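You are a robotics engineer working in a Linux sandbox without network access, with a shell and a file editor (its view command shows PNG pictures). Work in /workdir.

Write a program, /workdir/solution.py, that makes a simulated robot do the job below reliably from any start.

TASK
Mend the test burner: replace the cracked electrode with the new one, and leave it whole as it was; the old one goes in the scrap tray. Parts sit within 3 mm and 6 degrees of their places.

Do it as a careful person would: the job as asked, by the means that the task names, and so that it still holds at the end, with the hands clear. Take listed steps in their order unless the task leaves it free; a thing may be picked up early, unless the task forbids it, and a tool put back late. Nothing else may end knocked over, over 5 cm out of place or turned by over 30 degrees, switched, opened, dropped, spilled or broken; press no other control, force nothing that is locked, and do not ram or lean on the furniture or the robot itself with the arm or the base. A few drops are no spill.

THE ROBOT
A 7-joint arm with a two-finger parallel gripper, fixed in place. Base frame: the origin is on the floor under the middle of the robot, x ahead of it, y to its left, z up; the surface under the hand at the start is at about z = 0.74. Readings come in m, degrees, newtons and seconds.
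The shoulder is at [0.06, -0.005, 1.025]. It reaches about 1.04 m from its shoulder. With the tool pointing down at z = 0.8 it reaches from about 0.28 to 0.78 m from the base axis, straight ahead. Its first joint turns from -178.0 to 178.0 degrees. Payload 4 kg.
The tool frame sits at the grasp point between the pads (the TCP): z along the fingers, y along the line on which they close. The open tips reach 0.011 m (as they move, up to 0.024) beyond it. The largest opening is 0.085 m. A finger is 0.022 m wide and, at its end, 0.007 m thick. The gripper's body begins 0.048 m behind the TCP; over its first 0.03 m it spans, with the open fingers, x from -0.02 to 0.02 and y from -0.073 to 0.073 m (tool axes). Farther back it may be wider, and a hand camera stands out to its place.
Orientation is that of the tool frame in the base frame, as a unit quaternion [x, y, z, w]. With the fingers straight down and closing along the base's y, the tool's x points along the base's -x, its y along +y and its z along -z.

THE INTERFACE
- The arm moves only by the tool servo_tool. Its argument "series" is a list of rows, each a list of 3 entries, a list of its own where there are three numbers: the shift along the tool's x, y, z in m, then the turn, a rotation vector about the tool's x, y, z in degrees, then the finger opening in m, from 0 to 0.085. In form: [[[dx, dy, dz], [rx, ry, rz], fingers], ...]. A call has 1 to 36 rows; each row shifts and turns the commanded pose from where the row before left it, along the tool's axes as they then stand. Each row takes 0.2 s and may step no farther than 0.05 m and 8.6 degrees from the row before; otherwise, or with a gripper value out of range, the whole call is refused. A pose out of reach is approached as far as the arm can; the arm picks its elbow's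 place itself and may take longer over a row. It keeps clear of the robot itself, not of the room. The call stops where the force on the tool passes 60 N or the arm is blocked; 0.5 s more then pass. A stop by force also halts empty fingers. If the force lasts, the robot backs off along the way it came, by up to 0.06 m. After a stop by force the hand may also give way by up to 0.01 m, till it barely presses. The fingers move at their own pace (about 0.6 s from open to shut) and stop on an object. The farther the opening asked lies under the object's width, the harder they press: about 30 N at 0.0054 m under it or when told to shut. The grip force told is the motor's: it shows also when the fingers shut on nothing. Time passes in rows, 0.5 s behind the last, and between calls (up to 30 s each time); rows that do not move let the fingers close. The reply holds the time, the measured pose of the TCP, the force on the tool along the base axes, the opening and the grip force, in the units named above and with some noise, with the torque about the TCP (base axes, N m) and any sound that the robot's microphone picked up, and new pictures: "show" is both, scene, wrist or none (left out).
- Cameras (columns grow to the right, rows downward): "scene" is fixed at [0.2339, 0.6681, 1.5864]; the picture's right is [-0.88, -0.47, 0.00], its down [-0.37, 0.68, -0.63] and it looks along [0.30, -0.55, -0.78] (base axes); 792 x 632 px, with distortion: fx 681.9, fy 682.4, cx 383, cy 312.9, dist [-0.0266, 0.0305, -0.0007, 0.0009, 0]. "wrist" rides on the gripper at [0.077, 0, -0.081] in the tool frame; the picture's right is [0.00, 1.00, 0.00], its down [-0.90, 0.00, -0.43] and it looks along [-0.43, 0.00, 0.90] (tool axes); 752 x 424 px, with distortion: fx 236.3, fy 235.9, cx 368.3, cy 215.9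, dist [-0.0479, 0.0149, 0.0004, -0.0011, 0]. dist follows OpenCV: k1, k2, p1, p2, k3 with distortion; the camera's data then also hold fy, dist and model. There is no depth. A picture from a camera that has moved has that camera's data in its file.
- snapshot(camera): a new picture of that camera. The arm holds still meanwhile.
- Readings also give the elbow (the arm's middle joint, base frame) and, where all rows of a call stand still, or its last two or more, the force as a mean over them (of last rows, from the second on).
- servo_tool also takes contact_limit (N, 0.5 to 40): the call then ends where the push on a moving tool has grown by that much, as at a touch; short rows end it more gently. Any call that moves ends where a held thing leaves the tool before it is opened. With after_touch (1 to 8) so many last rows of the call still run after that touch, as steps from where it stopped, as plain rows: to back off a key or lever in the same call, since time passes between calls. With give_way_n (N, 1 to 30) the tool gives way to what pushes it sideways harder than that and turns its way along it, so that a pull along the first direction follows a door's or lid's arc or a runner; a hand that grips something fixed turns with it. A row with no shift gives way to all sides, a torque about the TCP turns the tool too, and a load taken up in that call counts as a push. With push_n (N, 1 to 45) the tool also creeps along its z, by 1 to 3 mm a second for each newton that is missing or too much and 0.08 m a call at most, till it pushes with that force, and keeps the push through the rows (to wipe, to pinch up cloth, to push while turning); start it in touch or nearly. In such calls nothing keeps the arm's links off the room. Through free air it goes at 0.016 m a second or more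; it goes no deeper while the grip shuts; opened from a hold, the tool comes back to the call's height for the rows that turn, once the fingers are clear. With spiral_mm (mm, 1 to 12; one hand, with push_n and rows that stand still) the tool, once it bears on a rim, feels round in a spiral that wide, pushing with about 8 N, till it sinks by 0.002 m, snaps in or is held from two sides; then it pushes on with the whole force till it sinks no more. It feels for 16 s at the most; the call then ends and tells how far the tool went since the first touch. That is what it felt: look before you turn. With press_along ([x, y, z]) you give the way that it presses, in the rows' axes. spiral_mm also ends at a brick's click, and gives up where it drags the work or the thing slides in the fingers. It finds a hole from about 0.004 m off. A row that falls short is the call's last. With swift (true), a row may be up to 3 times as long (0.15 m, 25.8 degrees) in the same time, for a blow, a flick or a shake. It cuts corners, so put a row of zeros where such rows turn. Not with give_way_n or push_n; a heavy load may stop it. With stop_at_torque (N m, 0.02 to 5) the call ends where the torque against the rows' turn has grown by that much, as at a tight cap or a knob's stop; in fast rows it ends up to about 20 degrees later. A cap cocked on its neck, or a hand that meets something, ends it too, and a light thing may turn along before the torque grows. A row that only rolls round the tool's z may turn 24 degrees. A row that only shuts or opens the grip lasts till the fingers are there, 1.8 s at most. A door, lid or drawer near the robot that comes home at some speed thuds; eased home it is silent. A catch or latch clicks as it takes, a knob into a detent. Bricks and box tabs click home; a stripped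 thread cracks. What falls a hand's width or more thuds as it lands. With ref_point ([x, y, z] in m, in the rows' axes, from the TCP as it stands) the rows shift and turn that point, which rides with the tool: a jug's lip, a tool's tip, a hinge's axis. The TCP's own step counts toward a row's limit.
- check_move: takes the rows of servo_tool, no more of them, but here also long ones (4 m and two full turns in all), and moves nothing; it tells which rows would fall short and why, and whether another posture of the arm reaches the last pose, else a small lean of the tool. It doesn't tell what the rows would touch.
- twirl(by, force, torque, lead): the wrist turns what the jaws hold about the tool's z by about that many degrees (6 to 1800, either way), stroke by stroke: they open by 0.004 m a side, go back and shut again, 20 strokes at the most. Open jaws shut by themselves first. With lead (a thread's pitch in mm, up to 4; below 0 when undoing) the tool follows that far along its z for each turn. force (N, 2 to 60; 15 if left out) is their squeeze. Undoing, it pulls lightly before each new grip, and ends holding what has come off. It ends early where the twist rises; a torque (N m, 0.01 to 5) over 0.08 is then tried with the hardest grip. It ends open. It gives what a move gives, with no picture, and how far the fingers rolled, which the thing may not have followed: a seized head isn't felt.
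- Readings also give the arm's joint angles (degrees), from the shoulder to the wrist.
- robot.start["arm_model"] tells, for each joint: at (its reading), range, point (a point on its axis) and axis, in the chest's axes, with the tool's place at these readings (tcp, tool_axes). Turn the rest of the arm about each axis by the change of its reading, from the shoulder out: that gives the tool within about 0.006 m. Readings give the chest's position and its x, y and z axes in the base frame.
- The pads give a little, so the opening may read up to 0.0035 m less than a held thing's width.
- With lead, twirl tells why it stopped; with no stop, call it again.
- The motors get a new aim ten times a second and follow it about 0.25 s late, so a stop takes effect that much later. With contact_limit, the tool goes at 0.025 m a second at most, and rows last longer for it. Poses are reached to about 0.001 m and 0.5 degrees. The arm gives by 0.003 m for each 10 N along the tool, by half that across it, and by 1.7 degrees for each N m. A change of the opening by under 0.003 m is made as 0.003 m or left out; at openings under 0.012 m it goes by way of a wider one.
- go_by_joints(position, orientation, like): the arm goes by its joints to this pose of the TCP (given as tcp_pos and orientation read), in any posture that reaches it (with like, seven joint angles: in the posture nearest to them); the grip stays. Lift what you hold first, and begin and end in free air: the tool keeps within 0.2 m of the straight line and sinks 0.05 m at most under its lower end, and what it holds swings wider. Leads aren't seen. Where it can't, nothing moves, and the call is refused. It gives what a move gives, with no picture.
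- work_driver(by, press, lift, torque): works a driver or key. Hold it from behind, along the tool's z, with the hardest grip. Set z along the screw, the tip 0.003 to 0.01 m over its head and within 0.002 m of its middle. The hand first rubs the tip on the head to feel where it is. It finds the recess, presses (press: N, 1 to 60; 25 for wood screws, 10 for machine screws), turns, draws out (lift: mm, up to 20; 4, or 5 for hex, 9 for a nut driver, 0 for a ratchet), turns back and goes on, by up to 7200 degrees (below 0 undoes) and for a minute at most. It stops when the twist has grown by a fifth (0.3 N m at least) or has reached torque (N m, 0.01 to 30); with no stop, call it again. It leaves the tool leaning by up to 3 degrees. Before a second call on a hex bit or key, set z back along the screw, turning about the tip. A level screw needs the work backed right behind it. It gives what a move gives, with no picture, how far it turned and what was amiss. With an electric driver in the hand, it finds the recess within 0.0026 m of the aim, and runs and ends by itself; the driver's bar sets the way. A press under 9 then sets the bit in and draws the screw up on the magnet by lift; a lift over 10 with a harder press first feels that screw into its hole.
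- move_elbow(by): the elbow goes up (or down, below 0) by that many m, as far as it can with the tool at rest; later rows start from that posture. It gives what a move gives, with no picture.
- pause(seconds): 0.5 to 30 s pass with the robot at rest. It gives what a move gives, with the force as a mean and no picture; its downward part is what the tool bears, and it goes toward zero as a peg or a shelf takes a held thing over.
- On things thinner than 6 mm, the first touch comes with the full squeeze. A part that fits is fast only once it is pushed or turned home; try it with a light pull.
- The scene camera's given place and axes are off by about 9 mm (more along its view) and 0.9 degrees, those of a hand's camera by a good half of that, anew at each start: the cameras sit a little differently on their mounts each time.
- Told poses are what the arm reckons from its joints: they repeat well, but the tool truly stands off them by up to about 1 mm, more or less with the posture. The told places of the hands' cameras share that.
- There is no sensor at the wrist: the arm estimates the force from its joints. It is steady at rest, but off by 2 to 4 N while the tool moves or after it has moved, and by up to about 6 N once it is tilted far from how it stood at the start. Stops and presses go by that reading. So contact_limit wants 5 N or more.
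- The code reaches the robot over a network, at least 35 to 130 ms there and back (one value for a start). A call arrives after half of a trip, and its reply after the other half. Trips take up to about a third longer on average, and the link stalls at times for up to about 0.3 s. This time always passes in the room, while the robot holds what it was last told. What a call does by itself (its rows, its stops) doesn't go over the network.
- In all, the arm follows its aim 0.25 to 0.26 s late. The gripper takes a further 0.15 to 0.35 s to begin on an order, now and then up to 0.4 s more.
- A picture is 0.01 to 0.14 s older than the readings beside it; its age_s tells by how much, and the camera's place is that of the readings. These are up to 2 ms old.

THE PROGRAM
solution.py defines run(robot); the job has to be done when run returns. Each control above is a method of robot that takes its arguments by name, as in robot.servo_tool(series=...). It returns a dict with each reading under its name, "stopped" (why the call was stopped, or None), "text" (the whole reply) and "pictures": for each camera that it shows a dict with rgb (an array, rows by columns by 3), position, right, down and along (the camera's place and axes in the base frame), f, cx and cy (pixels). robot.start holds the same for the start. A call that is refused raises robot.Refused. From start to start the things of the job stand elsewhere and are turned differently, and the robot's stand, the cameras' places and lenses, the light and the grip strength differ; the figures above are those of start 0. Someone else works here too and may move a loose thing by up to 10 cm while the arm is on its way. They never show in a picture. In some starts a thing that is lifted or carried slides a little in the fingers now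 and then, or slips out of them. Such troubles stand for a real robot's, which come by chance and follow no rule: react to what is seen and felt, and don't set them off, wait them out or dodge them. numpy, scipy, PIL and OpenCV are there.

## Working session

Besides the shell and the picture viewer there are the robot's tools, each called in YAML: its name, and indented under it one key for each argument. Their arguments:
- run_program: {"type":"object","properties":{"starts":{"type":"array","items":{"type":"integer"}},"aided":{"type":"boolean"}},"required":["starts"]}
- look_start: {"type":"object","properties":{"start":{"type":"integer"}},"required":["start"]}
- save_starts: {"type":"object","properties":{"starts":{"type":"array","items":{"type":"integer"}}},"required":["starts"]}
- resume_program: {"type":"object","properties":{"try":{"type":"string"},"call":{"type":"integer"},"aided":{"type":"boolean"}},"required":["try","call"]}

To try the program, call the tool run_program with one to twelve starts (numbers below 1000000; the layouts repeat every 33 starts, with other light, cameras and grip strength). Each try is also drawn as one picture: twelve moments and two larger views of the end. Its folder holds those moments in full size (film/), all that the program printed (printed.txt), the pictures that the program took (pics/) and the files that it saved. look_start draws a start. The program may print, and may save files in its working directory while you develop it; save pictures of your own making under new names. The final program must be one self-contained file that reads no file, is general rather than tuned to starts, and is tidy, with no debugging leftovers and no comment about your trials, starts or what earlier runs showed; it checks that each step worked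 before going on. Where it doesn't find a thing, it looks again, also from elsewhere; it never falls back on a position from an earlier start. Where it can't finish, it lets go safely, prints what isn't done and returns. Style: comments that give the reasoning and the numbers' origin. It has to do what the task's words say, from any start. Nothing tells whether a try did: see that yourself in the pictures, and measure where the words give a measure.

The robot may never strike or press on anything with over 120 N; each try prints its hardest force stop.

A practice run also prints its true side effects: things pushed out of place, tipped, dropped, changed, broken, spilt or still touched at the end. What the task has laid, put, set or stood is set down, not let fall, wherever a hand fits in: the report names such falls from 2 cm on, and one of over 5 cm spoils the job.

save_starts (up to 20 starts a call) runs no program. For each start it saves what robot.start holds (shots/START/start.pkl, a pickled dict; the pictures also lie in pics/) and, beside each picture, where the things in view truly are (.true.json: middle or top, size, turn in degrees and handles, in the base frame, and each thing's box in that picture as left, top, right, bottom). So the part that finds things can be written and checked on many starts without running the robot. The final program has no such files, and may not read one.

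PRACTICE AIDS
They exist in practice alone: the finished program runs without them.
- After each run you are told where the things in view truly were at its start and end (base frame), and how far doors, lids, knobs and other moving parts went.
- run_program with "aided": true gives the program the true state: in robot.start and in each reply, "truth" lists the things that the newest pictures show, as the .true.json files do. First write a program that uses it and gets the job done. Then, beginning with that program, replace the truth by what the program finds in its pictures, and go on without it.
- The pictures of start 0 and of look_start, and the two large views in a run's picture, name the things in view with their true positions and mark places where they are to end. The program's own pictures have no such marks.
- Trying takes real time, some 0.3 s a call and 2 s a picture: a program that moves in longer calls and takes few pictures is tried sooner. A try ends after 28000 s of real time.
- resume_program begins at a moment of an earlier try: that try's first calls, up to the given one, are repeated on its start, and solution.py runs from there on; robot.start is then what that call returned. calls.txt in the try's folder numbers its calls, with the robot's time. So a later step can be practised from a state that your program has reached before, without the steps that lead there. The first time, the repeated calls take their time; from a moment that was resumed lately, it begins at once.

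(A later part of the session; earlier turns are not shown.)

View /workdir/pics/m0.png

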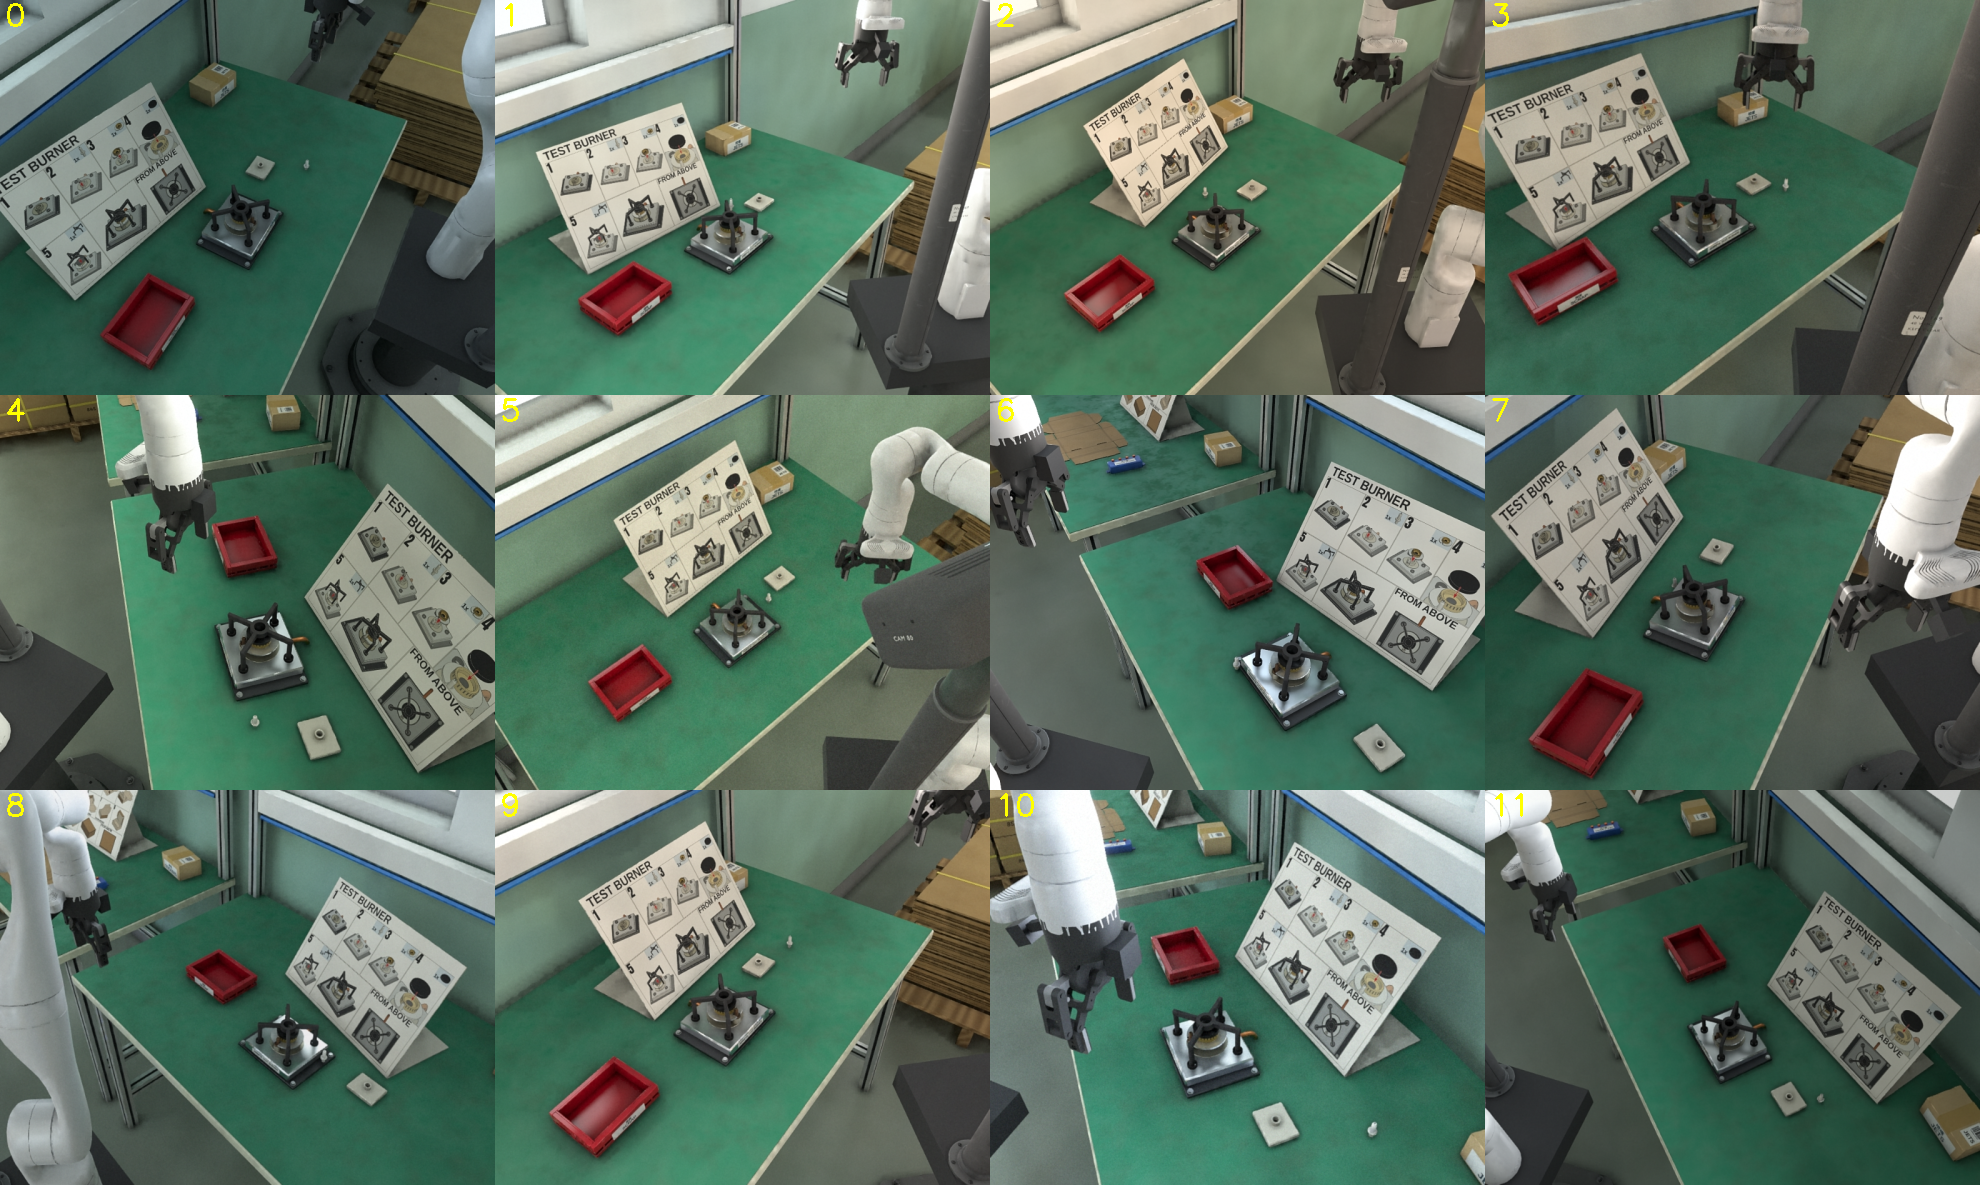

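View /workdir/pics/m1.png

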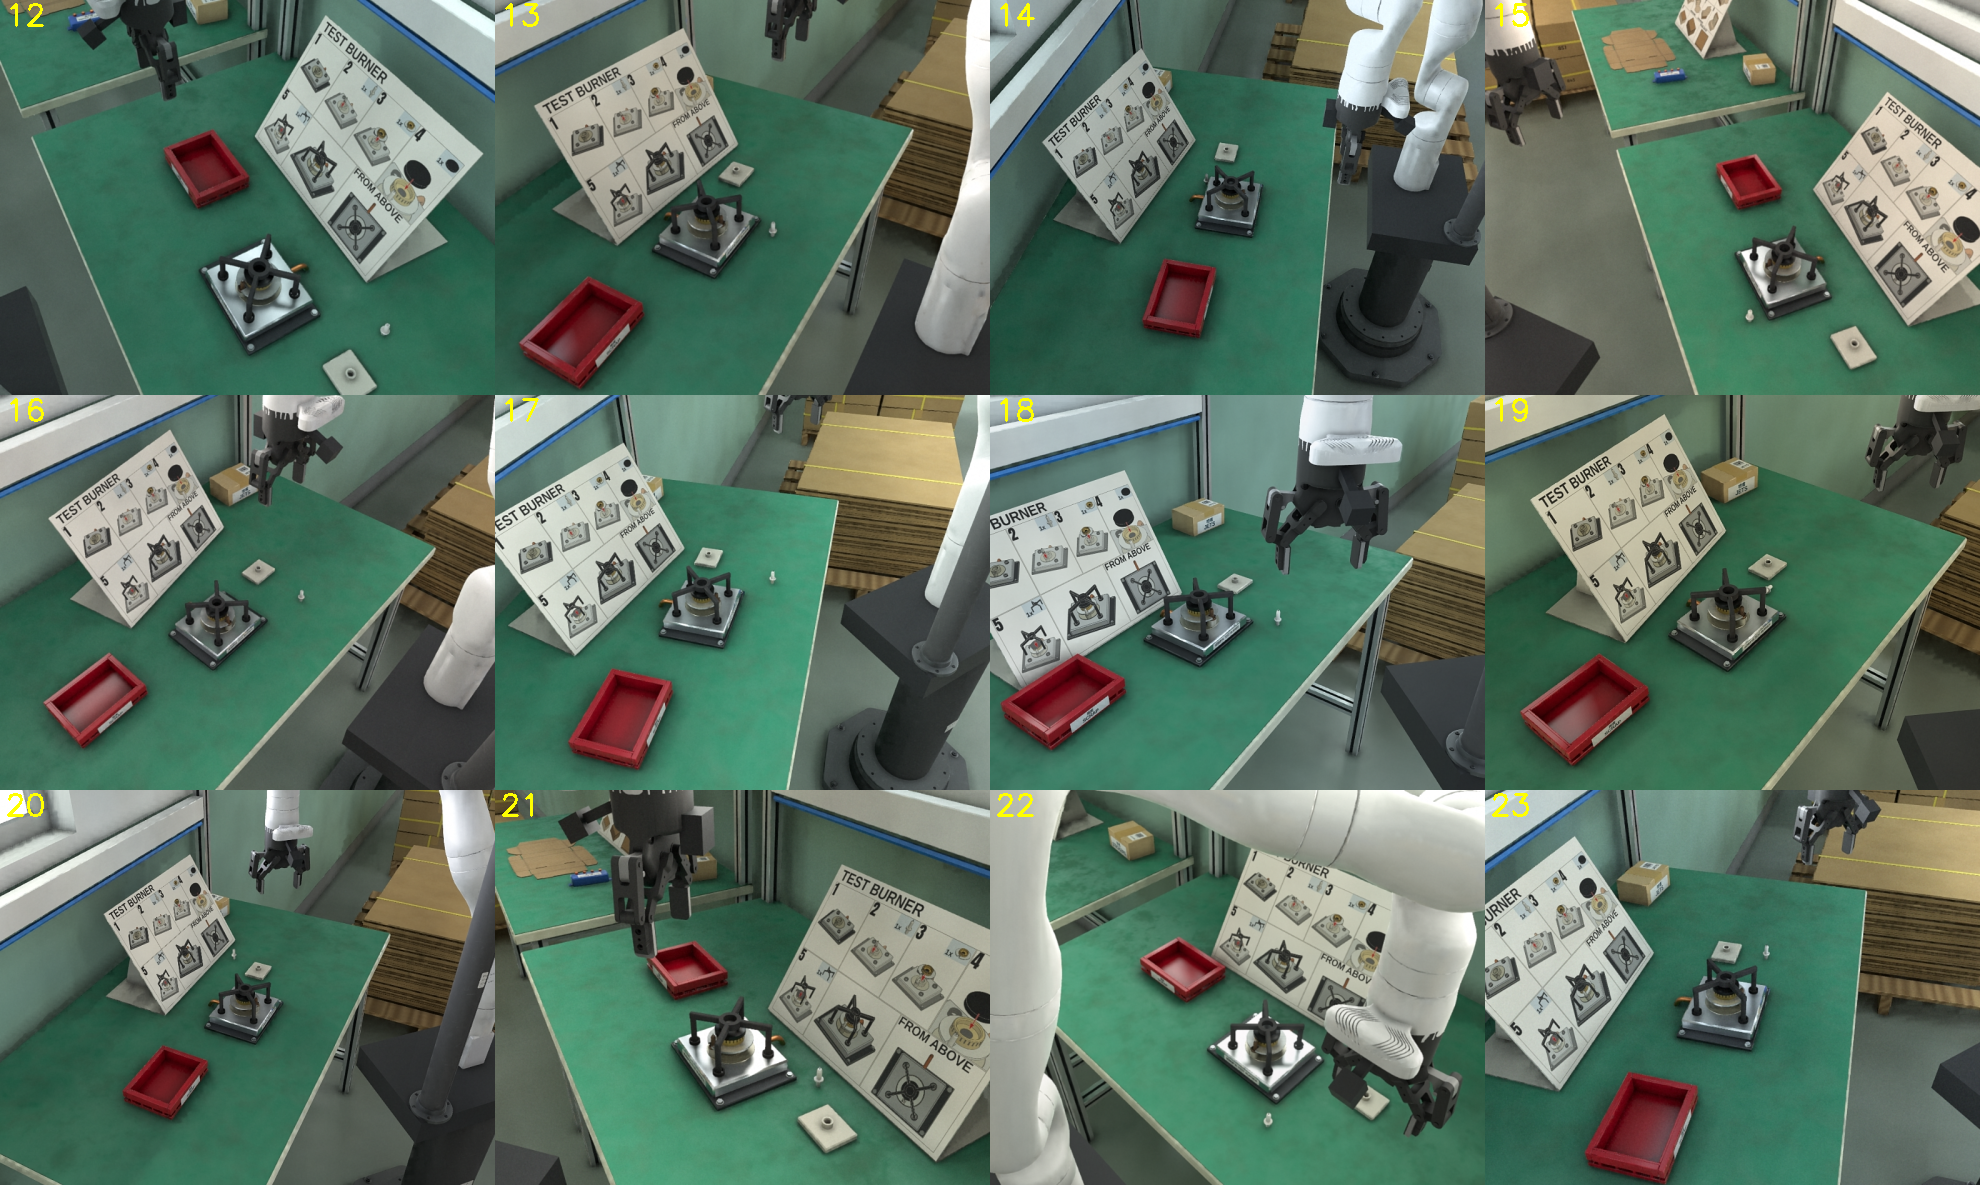

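```bash
cd /workdir; cat shots/19/pics/000_scene.true.json; echo; cat shots/8/pics/000_scene.true.json; echo;  cat shots/4/pics/000_scene.true.json; python3 - <<'E'
import cv2,numpy as np,json
ims=[]
for s in (3,4,6,10,8,19):
    im=cv2.imread(f'/workdir/shots/{s}/pics/000_scene.png')
    T={t['name']:t for t in json.load(open(f'shots/{s}/pics/000_scene.true.json'))['things']}
    b=T['pan support']['box']; cx=(b[0]+b[2])//2; cy=(b[1]+b[3])//2+10
    ims.append(cv2.resize(im[cy-90:cy+90,cx-100:cx+100],None,fx=3,fy=3,interpolation=cv2.INTER_CUBIC))
cv2.imwrite('pics/z.png',np.vstack([np.hstack(ims[:3]),np.hstack(ims[3:])]))
E
```

```text
{"time_s": 0.0, "things": [{"name": "new electrode", "centre": [0.502, 0.38, 0.747], "size": [0.015, 0.015, 0.039], "yaw": -123.0, "tilt": 101, "foot_top_z": [0.734, 0.759], "box": [449, 304, 460, 318]}, {"name": "flame crown", "centre": [0.403, 0.474, 0.789], "size": [0.075, 0.076, 0.034], "yaw": -135.0, "tilt": 0, "foot_top_z": [0.772, 0.806], "box": [356, 323, 422, 362]}, {"name": "enamel cap", "centre": [0.403, 0.474, 0.807], "size": [0.051, 0.051, 0.014], "yaw": -45.0, "tilt": 0, "foot_top_z": [0.8, 0.814], "box": [367, 315, 412, 344]}, {"name": "pan support", "centre": [0.403, 0.474, 0.801], "size": [0.103, 0.103, 0.061], "yaw": -45.0, "tilt": 0, "foot_top_z": [0.77, 0.831], "box": [328, 277, 450, 391]}, {"name": "cracked electrode", "centre": [0.381, 0.452, 0.792], "size": [0.015, 0.015, 0.039], "yaw": -45.0, "tilt": 0, "foot_top_z": [0.773, 0.812], "box": [406, 336, 417, 358]}, {"name": "scrap tray", "top": [0.226, 0.721, 0.746], "size": [0.132, 0.092], "yaw": -45.0}, {"name": "electrode board", "centre": [0.58, 0.368, 0.749], "size": [0.07, 0.056, 0.019], "yaw": -45.0, "tilt": 0, "foot_top_z": [0.74, 0.759], "box": [421, 255, 483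, 296]}]}
{"time_s": 0.0, "things": [{"name": "new electrode", "centre": [0.656, -0.034, 0.767], "size": [0.015, 0.015, 0.039], "yaw": -37.0, "tilt": 0, "foot_top_z": [0.748, 0.787], "box": [513, 416, 524, 436]}, {"name": "flame crown", "centre": [0.62, 0.05, 0.789], "size": [0.075, 0.076, 0.034], "yaw": 180.0, "tilt": 0, "foot_top_z": [0.772, 0.806], "box": [434, 381, 486, 414]}, {"name": "enamel cap", "centre": [0.62, 0.05, 0.807], "size": [0.051, 0.051, 0.014], "yaw": -90.0, "tilt": 0, "foot_top_z": [0.8, 0.814], "box": [443, 375, 479, 399]}, {"name": "pan support", "centre": [0.62, 0.05, 0.801], "size": [0.103, 0.103, 0.061], "yaw": -90.0, "tilt": 0, "foot_top_z": [0.77, 0.831], "box": [412, 342, 510, 439]}, {"name": "cracked electrode", "centre": [0.589, 0.05, 0.792], "size": [0.015, 0.015, 0.039], "yaw": -90.0, "tilt": 0, "foot_top_z": [0.773, 0.812], "box": [439, 394, 449, 411]}, {"name": "scrap tray", "top": [0.67, 0.35, 0.746], "size": [0.132, 0.092], "yaw": -90.0}, {"name": "scrap tray", "centre": [0.67, 0.35, 0.757], "size": [0.16, 0.12, 0.035], "yaw": -90.0, "tilt": 0, "foot_top_z": [0.74, 0.775], "box": [297, 255, 411, 344]}]}
{"time_s": 0.0, "things": [{"name": "new electrode", "centre": [0.471, 0.262, 0.759], "size": [0.015, 0.015, 0.039], "yaw": -141.0, "tilt": 0, "foot_top_z": [0.74, 0.779], "box": [401, 512, 415, 532]}, {"name": "flame crown", "centre": [0.403, 0.403, 0.789], "size": [0.075, 0.076, 0.034], "yaw": -135.0, "tilt": 0, "foot_top_z": [0.772, 0.806], "box": [384, 370, 446, 418]}, {"name": "enamel cap", "centre": [0.403, 0.403, 0.807], "size": [0.051, 0.051, 0.014], "yaw": -45.0, "tilt": 0, "foot_top_z": [0.8, 0.814], "box": [394, 369, 436, 401]}, {"name": "pan support", "centre": [0.403, 0.403, 0.801], "size": [0.103, 0.103, 0.061], "yaw": -45.0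, "tilt": 0, "foot_top_z": [0.77, 0.831], "box": [364, 331, 470, 442]}, {"name": "cracked electrode", "centre": [0.381, 0.381, 0.792], "size": [0.015, 0.015, 0.039], "yaw": -45.0, "tilt": 0, "foot_top_z": [0.773, 0.812], "box": [384, 385, 395, 402]}, {"name": "scrap tray", "top": [0.226, 0.65, 0.746], "size": [0.132, 0.092], "yaw": -45.0}, {"name": "scrap tray", "centre": [0.226, 0.65, 0.757], "size": [0.16, 0.12, 0.035], "yaw": -45.0, "tilt": 0, "foot_top_z": [0.74, 0.775], "box": [339, 193, 445, 293]}, {"name": "electrode board", "centre": [0.58, 0.297, 0.749], "size": [0.07, 0.056, 0.019], "yaw": -45.0, "tilt": 0, "foot_top_z": [0.74, 0.759], "box": [476, 512, 546, 585]}, {"name": "leaflet", "centre": [0.645, 0.527, 0.873], "size": [0.42, 0.193, 0.265], "yaw": -38.0, "tilt": 0, "foot_top_z": [0.74, 1.005], "box": [487, 142, 794, 605]}]}
```

View /workdir/pics/z.png

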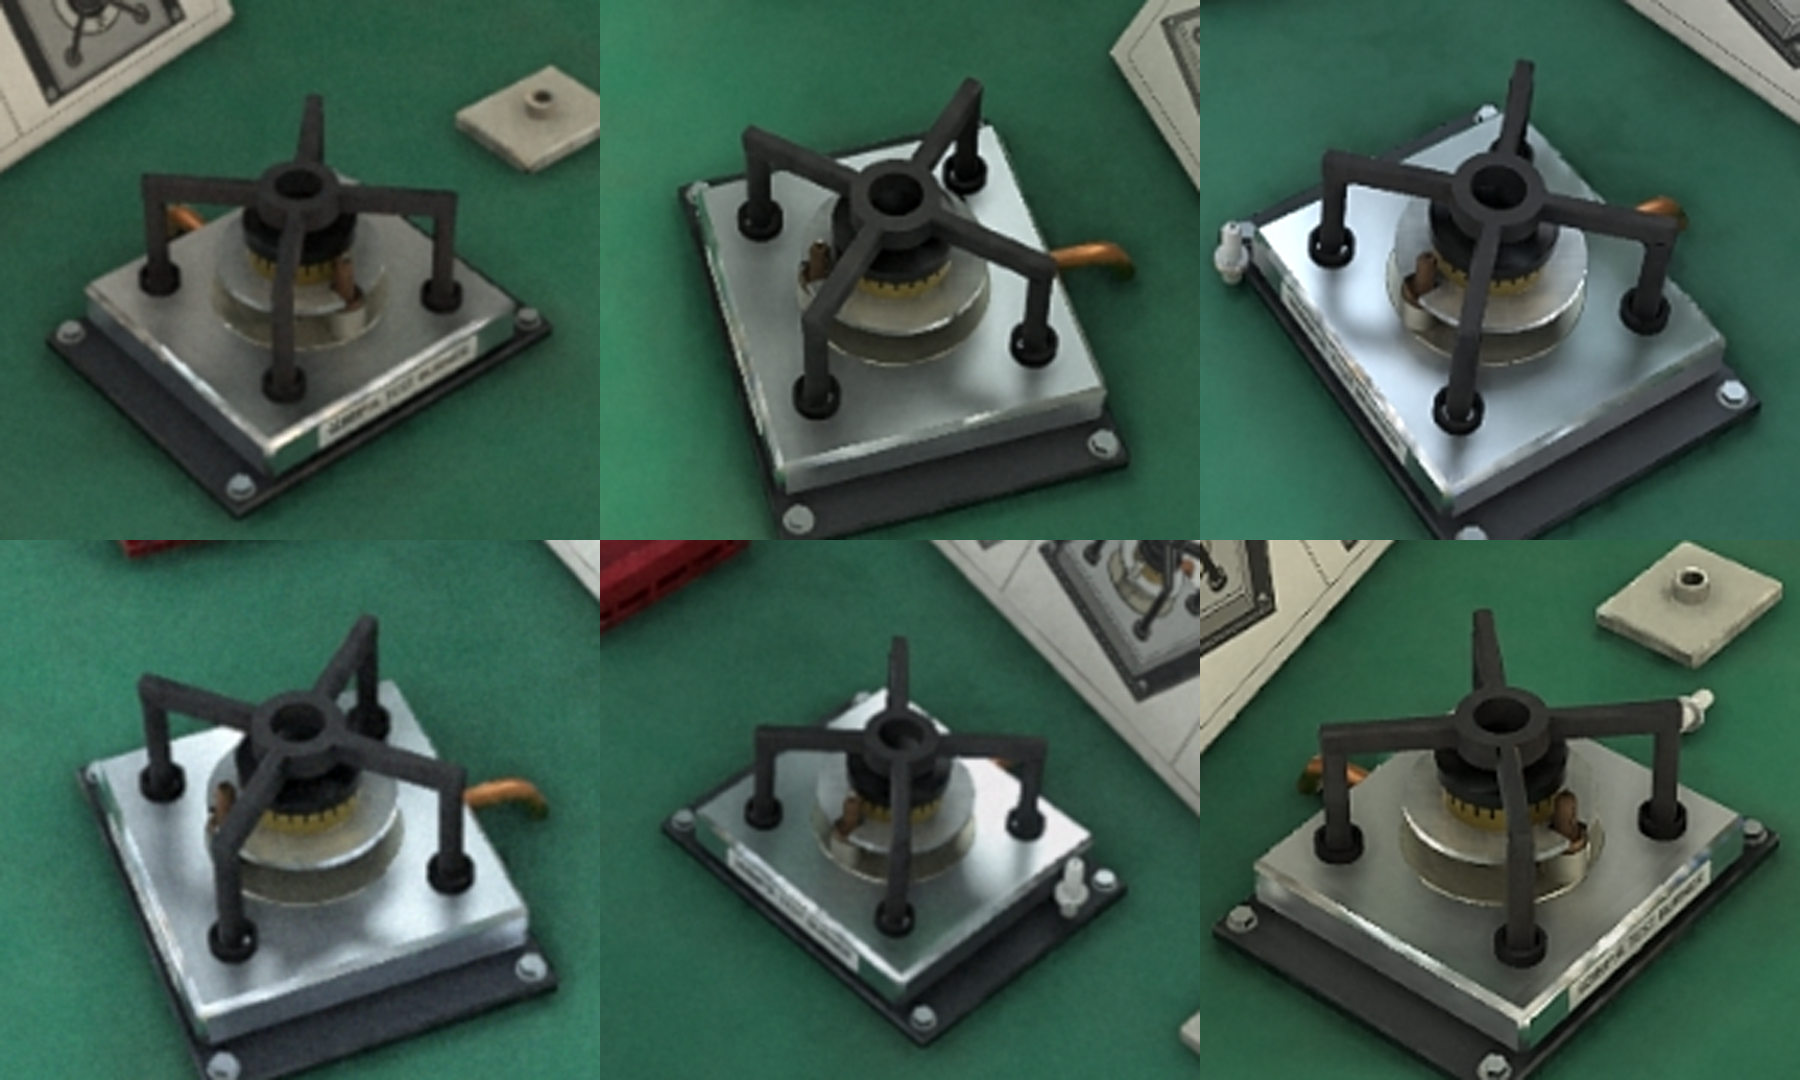

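```bash
cd /workdir; python3 - <<'E'
import cv2,numpy as np,json
im=cv2.imread('shots/12/pics/000_scene.png')
src=np.float32([[326*1.6,14*1.6],[483*1.6,153*1.6],[366*1.6,281*1.6],[255*1.6,135*1.6]])
dst=np.float32([[0,0],[1680,0],[1680,1188],[0,1188]])
a=cv2.warpPerspective(im,cv2.getPerspectiveTransform(src,dst),(1680,1188),flags=cv2.INTER_CUBIC)
cv2.imwrite('pics/z.png',a)
E
```

```text
(no output)
```

View /workdir/pics/z.png

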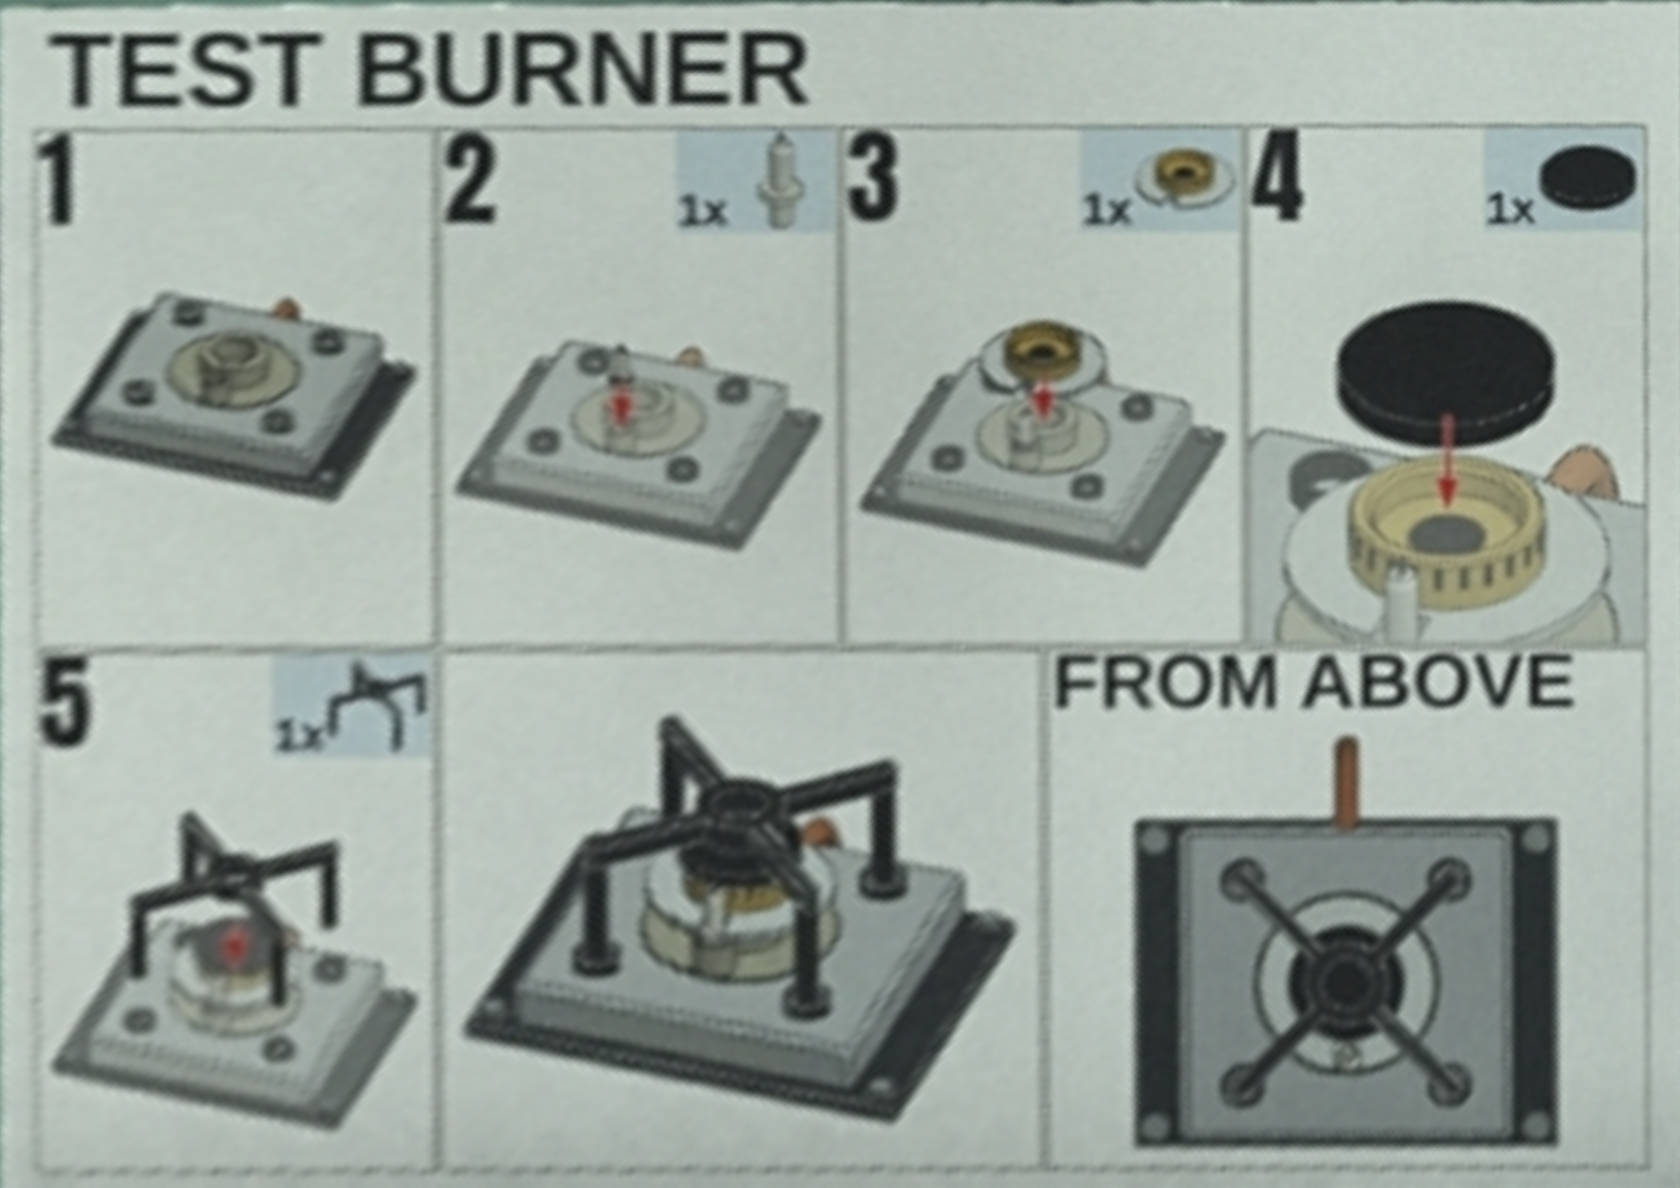

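```bash
mkdir -p /workdir/dev; cd /workdir; cat > dev/base.py <<'E'
import numpy as np, pickle, cv2
from scipy.spatial.transform import Rotation as Rot
R0=np.diag([-1.,1.,-1.])
def Rz(a): return Rot.from_euler('z',a,degrees=True).as_matrix()
def down(yaw,tilt=0): return Rz(yaw)@R0@Rot.from_euler('y',tilt,degrees=True).as_matrix()
class Arm:
    def __init__(s,robot):
        s.r=robot; s.take(robot.start); s.open=0.085; s.log=[]
        s.cp,s.cR=s.p.copy(),s.R.copy()
    def take(s,r):
        s.last=r; s.p=np.array(r['tcp_pos']); s.R=Rot.from_quat(r['orientation']).as_matrix(); return r
    def move(s,p=None,R=None,opening=None,step=0.04,rest=0,tag='',**kw):
        p0,R0_=s.p,s.R
        p=p0 if p is None else np.array(p,float); R=R0_ if R is None else R
        if opening is not None: s.open=opening
        rv=Rot.from_matrix(R0_.T@R).as_rotvec()
        n=int(max(1,np.ceil(np.linalg.norm(p-p0)/step),np.ceil(np.degrees(np.linalg.norm(rv))/8)))
        rows=[]
        for i in range(n):
            Ri=R0_@Rot.from_rotvec(rv*i/n).as_matrix()
            rows.append([(Ri.T@(p-p0)/n).tolist(),np.degrees(rv/n).tolist(),s.open])
        rows+=[[[0,0,0],[0,0,0],s.open]]*rest
        while len(rows)>36:
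            s.take(s.r.servo_tool(series=rows[:36])); rows=rows[36:]
        r=s.take(s.r.servo_tool(series=rows,**kw))
        print(tag,'t',r['time'],'err mm',np.round((s.p-p)*1000,1),'rot',np.round(np.degrees(Rot.from_matrix(R.T@s.R).as_rotvec()),2),'F',r['force'],'gap',r['finger_gap'],r['finger_force'],'j',r['joint angles'],r['stopped'])
        if r.get('pictures'): s.log.append(dict(r,tag=tag))
        return r
    def save(s,name='log.pkl'): pickle.dump(s.log,open(name,'wb'))
E
cat > dev/e1.py <<'E'
def run(robot):
    a=Arm(robot)
    T={t['name']:t for t in robot.start['truth']} if isinstance(robot.start['truth'],list) else robot.start['truth']
    C=np.array(T['enamel cap']['centre']); C[2]=0; yaw=T['enamel cap']['yaw']+90
    Z=np.array([0,0,1.])
    print([m for m in dir(robot) if not m.startswith('_')])
    r=a.move(C+Z*0.98,down(yaw),show='both',tag='high'); print(r['text']); print(r.keys())
    for y in (0,45,90,135,180,135,90,45,0,-45,-90):
        r=a.move(C+Z*0.87,down(yaw+y),show='wrist',tag=f'y{y}')
    for g in (0.06,0.04,0.02,0.01,0.0):
        r=a.move(C+Z*0.9,down(yaw-90),opening=g,rest=4,show='both',tag=f'g{g}')
    a.save()
E
cat dev/base.py dev/e1.py > solution.py
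```

```text
(no output)
```

run_program:
  starts: [0]
  aided: true

```text
start 0: the program ran to its end; ended at 31 s after 17 calls; force stops 0; side effects: none; picture: runs/004_start0/film.png
truly, at the start (base frame, m): new electrode middle [0.46, -0.109, 0.759], turned 10.0 degrees; flame crown middle [0.52, 0.15, 0.789], turned 180.0 degrees; enamel cap middle [0.52, 0.15, 0.807], turned -90.0 degrees; pan support middle [0.52, 0.15, 0.801], turned -90.0 degrees; cracked electrode middle [0.489, 0.15, 0.792], turned -90.0 degrees; scrap tray top [0.57, 0.45, 0.746], turned -90.0 degrees; electrode board middle [0.57, -0.05, 0.749], turned -90.0 degrees
truly, at the end (base frame, m): new electrode middle [0.46, -0.109, 0.759], turned 10.0 degrees; flame crown middle [0.52, 0.15, 0.789], turned 180.0 degrees; enamel cap middle [0.52, 0.15, 0.807], turned -90.0 degrees; pan support middle [0.52, 0.15, 0.801], turned -90.0 degrees; cracked electrode middle [0.489, 0.15, 0.792], turned -90.0 degrees; scrap tray top [0.57, 0.45, 0.746], turned -90.0 degrees; electrode board middle [0.57, -0.05, 0.749], turned -90.0 degrees; leaflet middle [0.798, 0.268, 0.873], turned -101.0 degrees; scrap tray middle [0.57, 0.45, 0.757], turned -90.0 degrees
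, 'elbow', "joints allow a turn about the tool's z of", 'chest position', 'chest axes', 'truth', 'pictures'])
y0 t 5.4 err mm [0. 1. 1.] rot [ 0.   -0.11  0.  ] F [-0.9, 0.3, -1.7] gap 0.0852 0.1 j [50.2, 42.6, 53.5, 95.2, -38.1, 62.0, -165.1] None
y45 t 8.1 err mm [-0.3 -0.1 -1.7] rot [-0.09  0.21 -0.03] F [0.6, -1.2, -1.9] gap 0.0852 0.1 j [43.8, 39.1, 41.8, 94.9, -29.7, 57.9, -127.0] None
y90 t 9.9 err mm [ 0.6 -0.2  0. ] rot [ 0.08 -0.08 -0.  ] F [0.8, -0.1, -1.2] gap 0.0852 0.0 j [36.8, 36.2, 29.8, 94.7, -21.1, 54.7, -89.4] None
y135 t 11.8 err mm [-0.7  0.   0.1] rot [-0.21  0.09 -0.23] F [1.1, -0.8, -1.4] gap 0.0852 0.1 j [29.4, 34.6, 17.7, 94.4, -12.3, 53.1, -52.1] None
y180 t 13.6 err mm [-0.4 -0.3  0.3] rot [0.11 0.23 0.11] F [-0.1, -0.8, -1.5] gap 0.0852 0.1 j [21.4, 33.9, 5.4, 94.3, -3.9, 51.8, -14.5] None
y135 t 15.4 err mm [ 0.5  1.  -0.2] rot [ 0.06 -0.15  0.28] F [0.4, -0.5, -0.9] gap 0.0852 0.0 j [29.0, 34.7, 17.2, 94.2, -12.5, 53.0, -52.4] None
y90 t 17.3 err mm [-0.3 -0.9 -0.5] rot [-0.08  0.08  0.08] F [0.2, -1.8, -1.3] gap 0.0852 0.1 j [36.4, 36.1, 29.1, 94.7, -20.5, 54.7, -90.0] None
y45 t 19.1 err mm [0.6 0.6 0.5] rot [ 0.04 -0.11 -0.39] F [-0.2, -0.9, -1.1] gap 0.0852 0.0 j [44.1, 38.8, 42.0, 95.0, -29.7, 57.7, -126.8] None
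y0 t 21.0 err mm [ 0.2 -0.5 -0.2] rot [-0.11  0.23  0.23] F [-0.4, -0.1, -0.8] gap 0.0852 0.0 j [49.6, 42.8, 53.2, 95.1, -38.1, 62.2, -165.2] None
y-45 t 23.4 err mm [-1.9  0.6 -0.5] rot [ 0.3   0.12 -7.55] F [0.0, 0.1, -0.3] gap 0.0852 0.1 j [55.7, 87.2, 117.8, 95.5, -83.6, 117.4, -175.4] None
y-90 t 24.2 err mm [-2.9  0.9  0.6] rot [  0.25   0.08 -52.55] F [-0.4, -0.4, -1.2] gap 0.0852 0.0 j [55.8, 87.0, 117.8, 95.6, -83.4, 117.5, -175.2] None
g0.06 t 25.6 err mm [ -4.5   1.3 -29.7] rot [  0.25   0.08 -52.55] F [-0.7, -0.7, -0.6] gap 0.0605 0.0 j [56.0, 87.0, 117.9, 95.8, -83.2, 117.5, -175.1] None
g0.04 t 27.0 err mm [ -5.1   0.8 -28.4] rot [  0.25   0.08 -52.55] F [0.1, -0.6, -1.5] gap 0.0404 0.0 j [56.0, 86.8, 117.9, 96.0, -83.0, 117.5, -174.9] None
g0.02 t 28.4 err mm [ -6.7   1.3 -27.3] rot [  0.25   0.08 -52.08] F [0.4, -0.1, -1.9] gap 0.0204 0.2 j [56.2, 86.7, 118.0, 96.2, -82.8, 117.6, -175.3] None
g0.01 t 29.7 err mm [ -7.5   0.9 -27.4] rot [  0.25   0.08 -52.08] F [1.2, 0.3, -1.3] gap 0.0104 0.2 j [56.3, 86.7, 118.0, 96.4, -82.7, 117.6, -175.1] None
g0.0 t 31.1 err mm [ -9.    1.3 -26.3] rot [  0.25   0.08 -52.08] F [1.5, -0.7, -2.0] gap 0.0 22.1 j [56.4, 86.6, 118.1, 96.5, -82.5, 117.6, -175.0] None
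```

```bash
cd /workdir; ls runs/004_start0 runs/004_start0/pics; head -30 runs/004_start0/printed.txt | cut -c1-600; cat runs/004_start0/calls.txt | head -5 | cut -c1-300
cat > dev/mont.py <<'E'
import sys,cv2,numpy as np
def mont(files,cols,scale=1,crop=None,out='/workdir/pics/z.png'):
    ims=[]
    for f in files:
        im=cv2.imread(f) if isinstance(f,str) else f
        if crop: im=im[crop[1]:crop[3],crop[0]:crop[2]]
        im=cv2.resize(im,None,fx=scale,fy=scale,interpolation=cv2.INTER_CUBIC if scale>1 else cv2.INTER_AREA)
        if isinstance(f,str): cv2.putText(im,f.split('/')[-1][:3],(3,15),0,0.5,(0,255,255),1)
        ims.append(im)
    h=max(i.shape[0] for i in ims); w=max(i.shape[1] for i in ims)
    ims=[cv2.copyMakeBorder(i,0,h-i.shape[0],0,w-i.shape[1],0) for i in ims]
    while len(ims)%cols: ims.append(ims[0]*0)
    cv2.imwrite(out,np.vstack([np.hstack(ims[i:i+cols]) for i in range(0,len(ims),cols)]))
if __name__=='__main__':
    crop=None if sys.argv[3]=='-' else [int(v) for v in sys.argv[3].split(',')]
    mont(sys.argv[4:],int(sys.argv[1]),float(sys.argv[2]),crop)
E
python3 dev/mont.py 2 1 - $(ls runs/004_start0/pics/*wrist.png | sed -n '1,6p')
```

```text
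runs/004_start0:
calls.txt
film
film.png
log.pkl
pics
printed.txt
solution.py

runs/004_start0/pics:
000_scene.json
000_scene.png
000_wrist.json
000_wrist.png
001_scene.json
001_scene.png
001_wrist.json
001_wrist.png
002_wrist.json
002_wrist.png
003_wrist.json
003_wrist.png
004_wrist.json
004_wrist.png
006_wrist.json
006_wrist.png
007_wrist.json
007_wrist.png
008_wrist.json
008_wrist.png
010_wrist.json
010_wrist.png
011_wrist.json
011_wrist.png
012_wrist.json
012_wrist.png
014_wrist.json
014_wrist.png
015_wrist.json
015_wrist.png
016_scene.json
016_scene.png
016_wrist.json
016_wrist.png
017_scene.json
017_scene.png
017_wrist.json
017_wrist.png
018_scene.json
018_scene.png
018_wrist.json
018_wrist.png
019_scene.json
019_scene.png
019_wrist.json
019_wrist.png
020_scene.json
020_scene.png
020_wrist.json
020_wrist.png
['Refused', 'start']
high t 3.4 err mm [-0.2 -1.3 -0.6] rot [ 0.   -0.11  0.  ] F [-0.5, -0.6, -0.4] gap 0.0852 0.0 j [48.5, 32.4, 50.6, 85.5, -25.6, 74.1, -175.3] None
time: 3.4
tcp_pos: [0.5198, 0.1487, 0.9794]
orientation: [0.0, 1.0, 0.0, 0.001]
force: [-0.5, -0.6, -0.4]
ft_torque: [0.15, -0.11, -0.23]
finger_gap: 0.0852
finger_force: 0.0
joint angles: [48.5, 32.4, 50.6, 85.5, -25.6, 74.1, -175.3]
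elbow: [0.2181, 0.1671, 1.3772]
joints allow a turn about the tool's z of: [30.0, -360.0]
chest position: [0.0, 0.0, 1.025]
chest axes: [[1.0, 0.0, 0.0], [0.0, 1.0, 0.0], [0.0, 0.0, 1.0]]
dict_keys(['stopped', 'text', 'time', 'tcp_pos', 'orientation', 'force', 'ft_torque', 'finger_gap', 'finger_force', 'joint angles', 'elbow', "joints allow a turn about the tool's z of", 'chest position', 'chest axes', 'truth', 'pictures'])
y0 t 5.4 err mm [0. 1. 1.] rot [ 0.   -0.11  0.  ] F [-0.9, 0.3, -1.7] gap 0.0852 0.1 j [50.2, 42.6, 53.5, 95.2, -38.1, 62.0, -165.1] None
y45 t 8.1 err mm [-0.3 -0.1 -1.7] rot [-0.09  0.21 -0.03] F [0.6, -1.2, -1.9] gap 0.0852 0.1 j [43.8, 39.1, 41.8, 94.9, -29.7, 57.9, -127.0] None
y90 t 9.9 err mm [ 0.6 -0.2  0. ] rot [ 0.08 -0.08 -0.  ] F [0.8, -0.1, -1.2] gap 0.0852 0.0 j [36.8, 36.2, 29.8, 94.7, -21.1, 54.7, -89.4] None
y135 t 11.8 err mm [-0.7  0.   0.1] rot [-0.21  0.09 -0.23] F [1.1, -0.8, -1.4] gap 0.0852 0.1 j [29.4, 34.6, 17.7, 94.4, -12.3, 53.1, -52.1] None
y180 t 13.6 err mm [-0.4 -0.3  0.3] rot [0.11 0.23 0.11] F [-0.1, -0.8, -1.5] gap 0.0852 0.1 j [21.4, 33.9, 5.4, 94.3, -3.9, 51.8, -14.5] None
y135 t 15.4 err mm [ 0.5  1.  -0.2] rot [ 0.06 -0.15  0.28] F [0.4, -0.5, -0.9] gap 0.0852 0.0 j [29.0, 34.7, 17.2, 94.2, -12.5, 53.0, -52.4] None
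y90 t 17.3 err mm [-0.3 -0.9 -0.5] rot [-0.08  0.08  0.08] F [0.2, -1.8, -1.3] gap 0.0852 0.1 j [36.4, 36.1, 29.1, 94.7, -20.5, 54.7, -90.0] None
y45 t 19.1 err mm [0.6 0.6 0.5] rot [ 0.04 -0.11 -0.39] F [-0.2, -0.9, -1.1] gap 0.0852 0.0 j [44.1, 38.8, 42.0, 95.0, -29.7, 57.7, -126.8] None
y0 t 21.0 err mm [ 0.2 -0.5 -0.2] rot [-0.11  0.23  0.23] F [-0.4, -0.1, -0.8] gap 0.0852 0.0 j [49.6, 42.8, 53.2, 95.1, -38.1, 62.2, -165.2] None
y-45 t 23.4 err mm [-1.9  0.6 -0.5] rot [ 0.3   0.12 -7.55] F [0.0, 0.1, -0.3] gap 0.0852 0.1 j [55.7, 87.2, 117.8, 95.5, -83.6, 117.4, -175.4] None
y-90 t 24.2 err mm [-2.9  0.9  0.6] rot [  0.25   0.08 -52.55] F [-0.4, -0.4, -1.2] gap 0.0852 0.0 j [55.8, 87.0, 117.8, 95.6, -83.4, 117.5, -175.2] None
g0.06 t 25.6 err mm [ -4.5   1.3 -29.7] rot [  0.25   0.08 -52.55] F [-0.7, -0.7, -0.6] gap 0.0605 0.0 j [56.0, 87.0, 117.9, 95.8, -83.2, 117.5, -175.1] None
g0.04 t 27.0 err mm [ -5.1   0.8 -28.4] rot [  0.25   0.08 -52.55] F [0.1, -0.6, -1.5] gap 0.0404 0.0 j [56.0, 86.8, 117.9, 96.0, -83.0, 117.5, -174.9] None
g0.02 t 28.4 err mm [ -6.7   1.3 -27.3] rot [  0.25   0.08 -52.08] F [0.4, -0.1, -1.9] gap 0.0204 0.2 j [56.2, 86.7, 118.0, 96.2, -82.8, 117.6, -175.3] None
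g0.01 t 29.7 err mm [ -7.5   0.9 -27.4] rot [  0.25   0.08 -52.08] F [1.2, 0.3, -1.3] gap 0.0104 0.2 j [56.3, 86.7, 118.0, 96.4, -82.7, 117.6, -175.1] None
1 3.4 s servo_tool
2 5.4 s servo_tool
3 8.1 s servo_tool
4 9.9 s servo_tool
5 11.8 s servo_tool
```

View /workdir/pics/z.png

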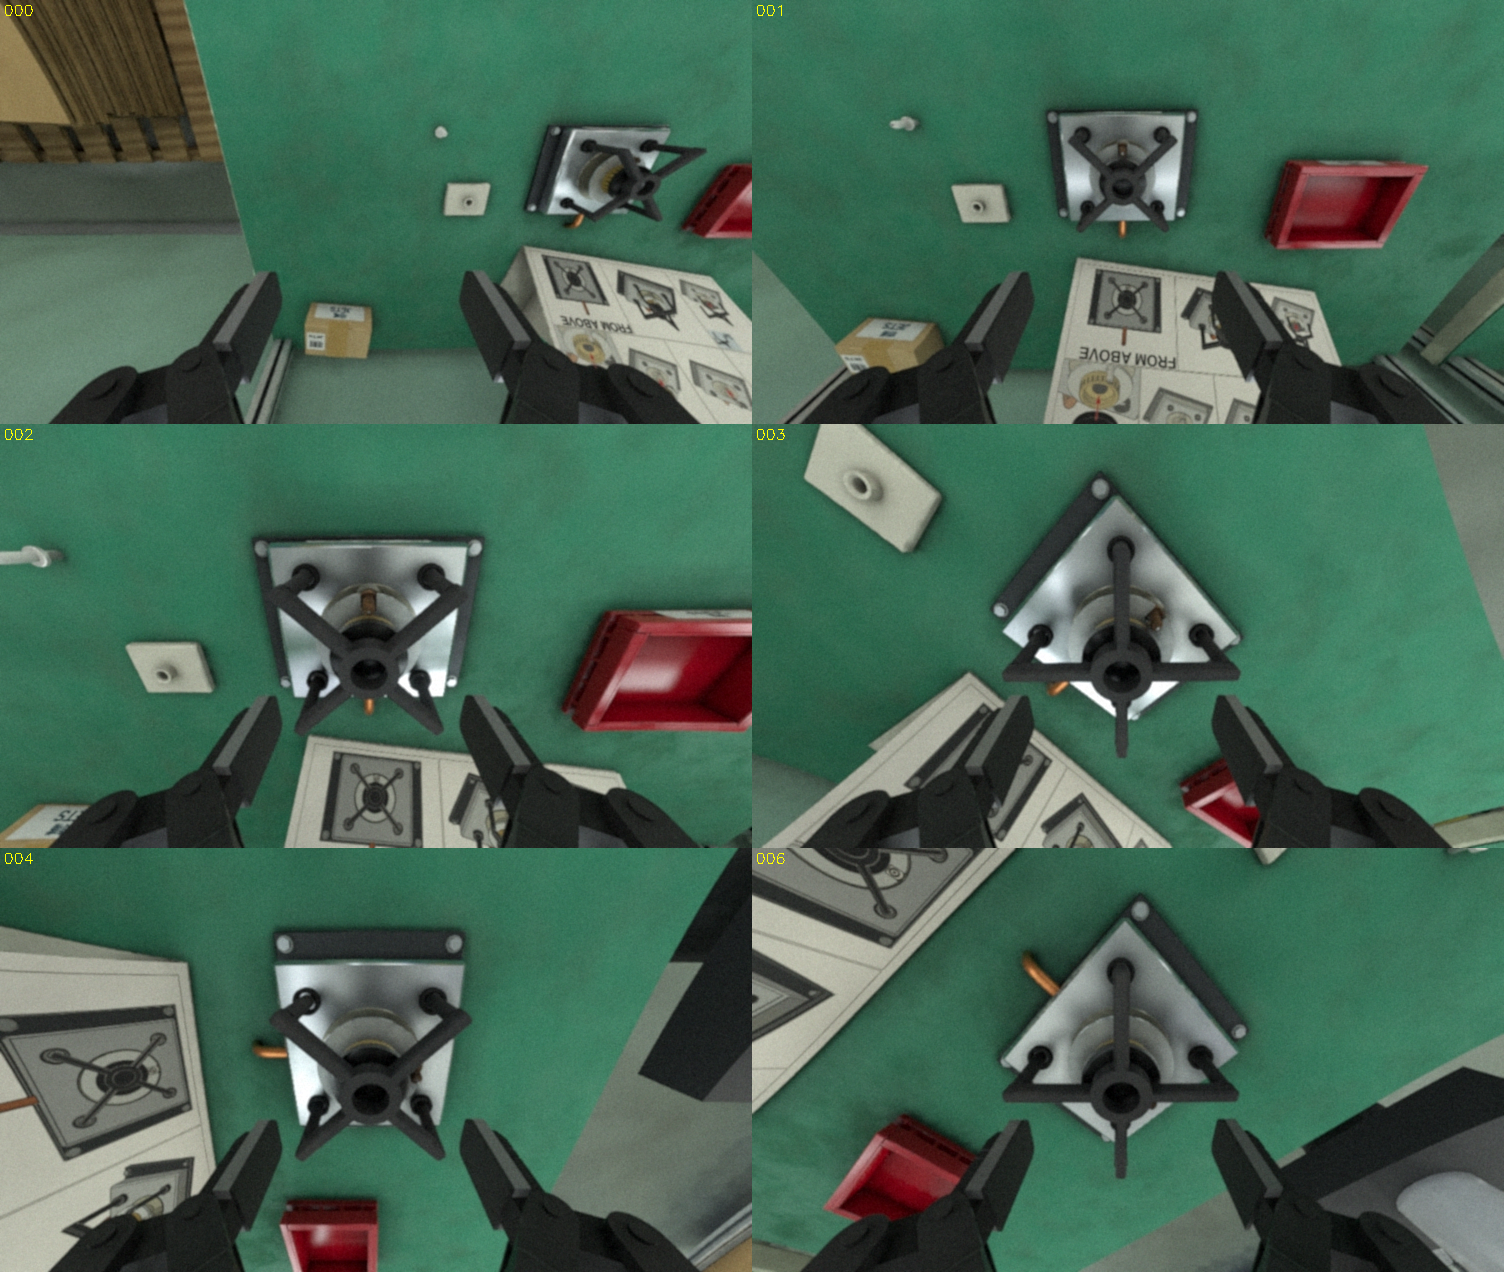

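```bash
cd /workdir; python3 - <<'E'
import sys; sys.path.insert(0,'dev')
from mont import *
d='runs/004_start0/pics/'
ims=[cv2.imread(d+f'{i:03d}_wrist.png')[200:424,200:540] for i in (15,16,17,18,19,20)]
ims=[cv2.resize(i,None,fx=1.7,fy=1.7,interpolation=cv2.INTER_CUBIC) for i in ims]
ims=[np.uint8(255*(i/255.)**0.6) for i in ims]
s=[cv2.resize(cv2.imread(d+f'{i:03d}_scene.png')[100:400,200:560],(578,480),interpolation=cv2.INTER_CUBIC) for i in (1,16,20)]
s=[np.uint8(255*(i/255.)**0.6) for i in s]
cv2.imwrite('pics/z.png',np.vstack([np.hstack(ims[:3]),np.hstack(ims[3:]),np.hstack(s)]))
E
```

```text
(no output)
```

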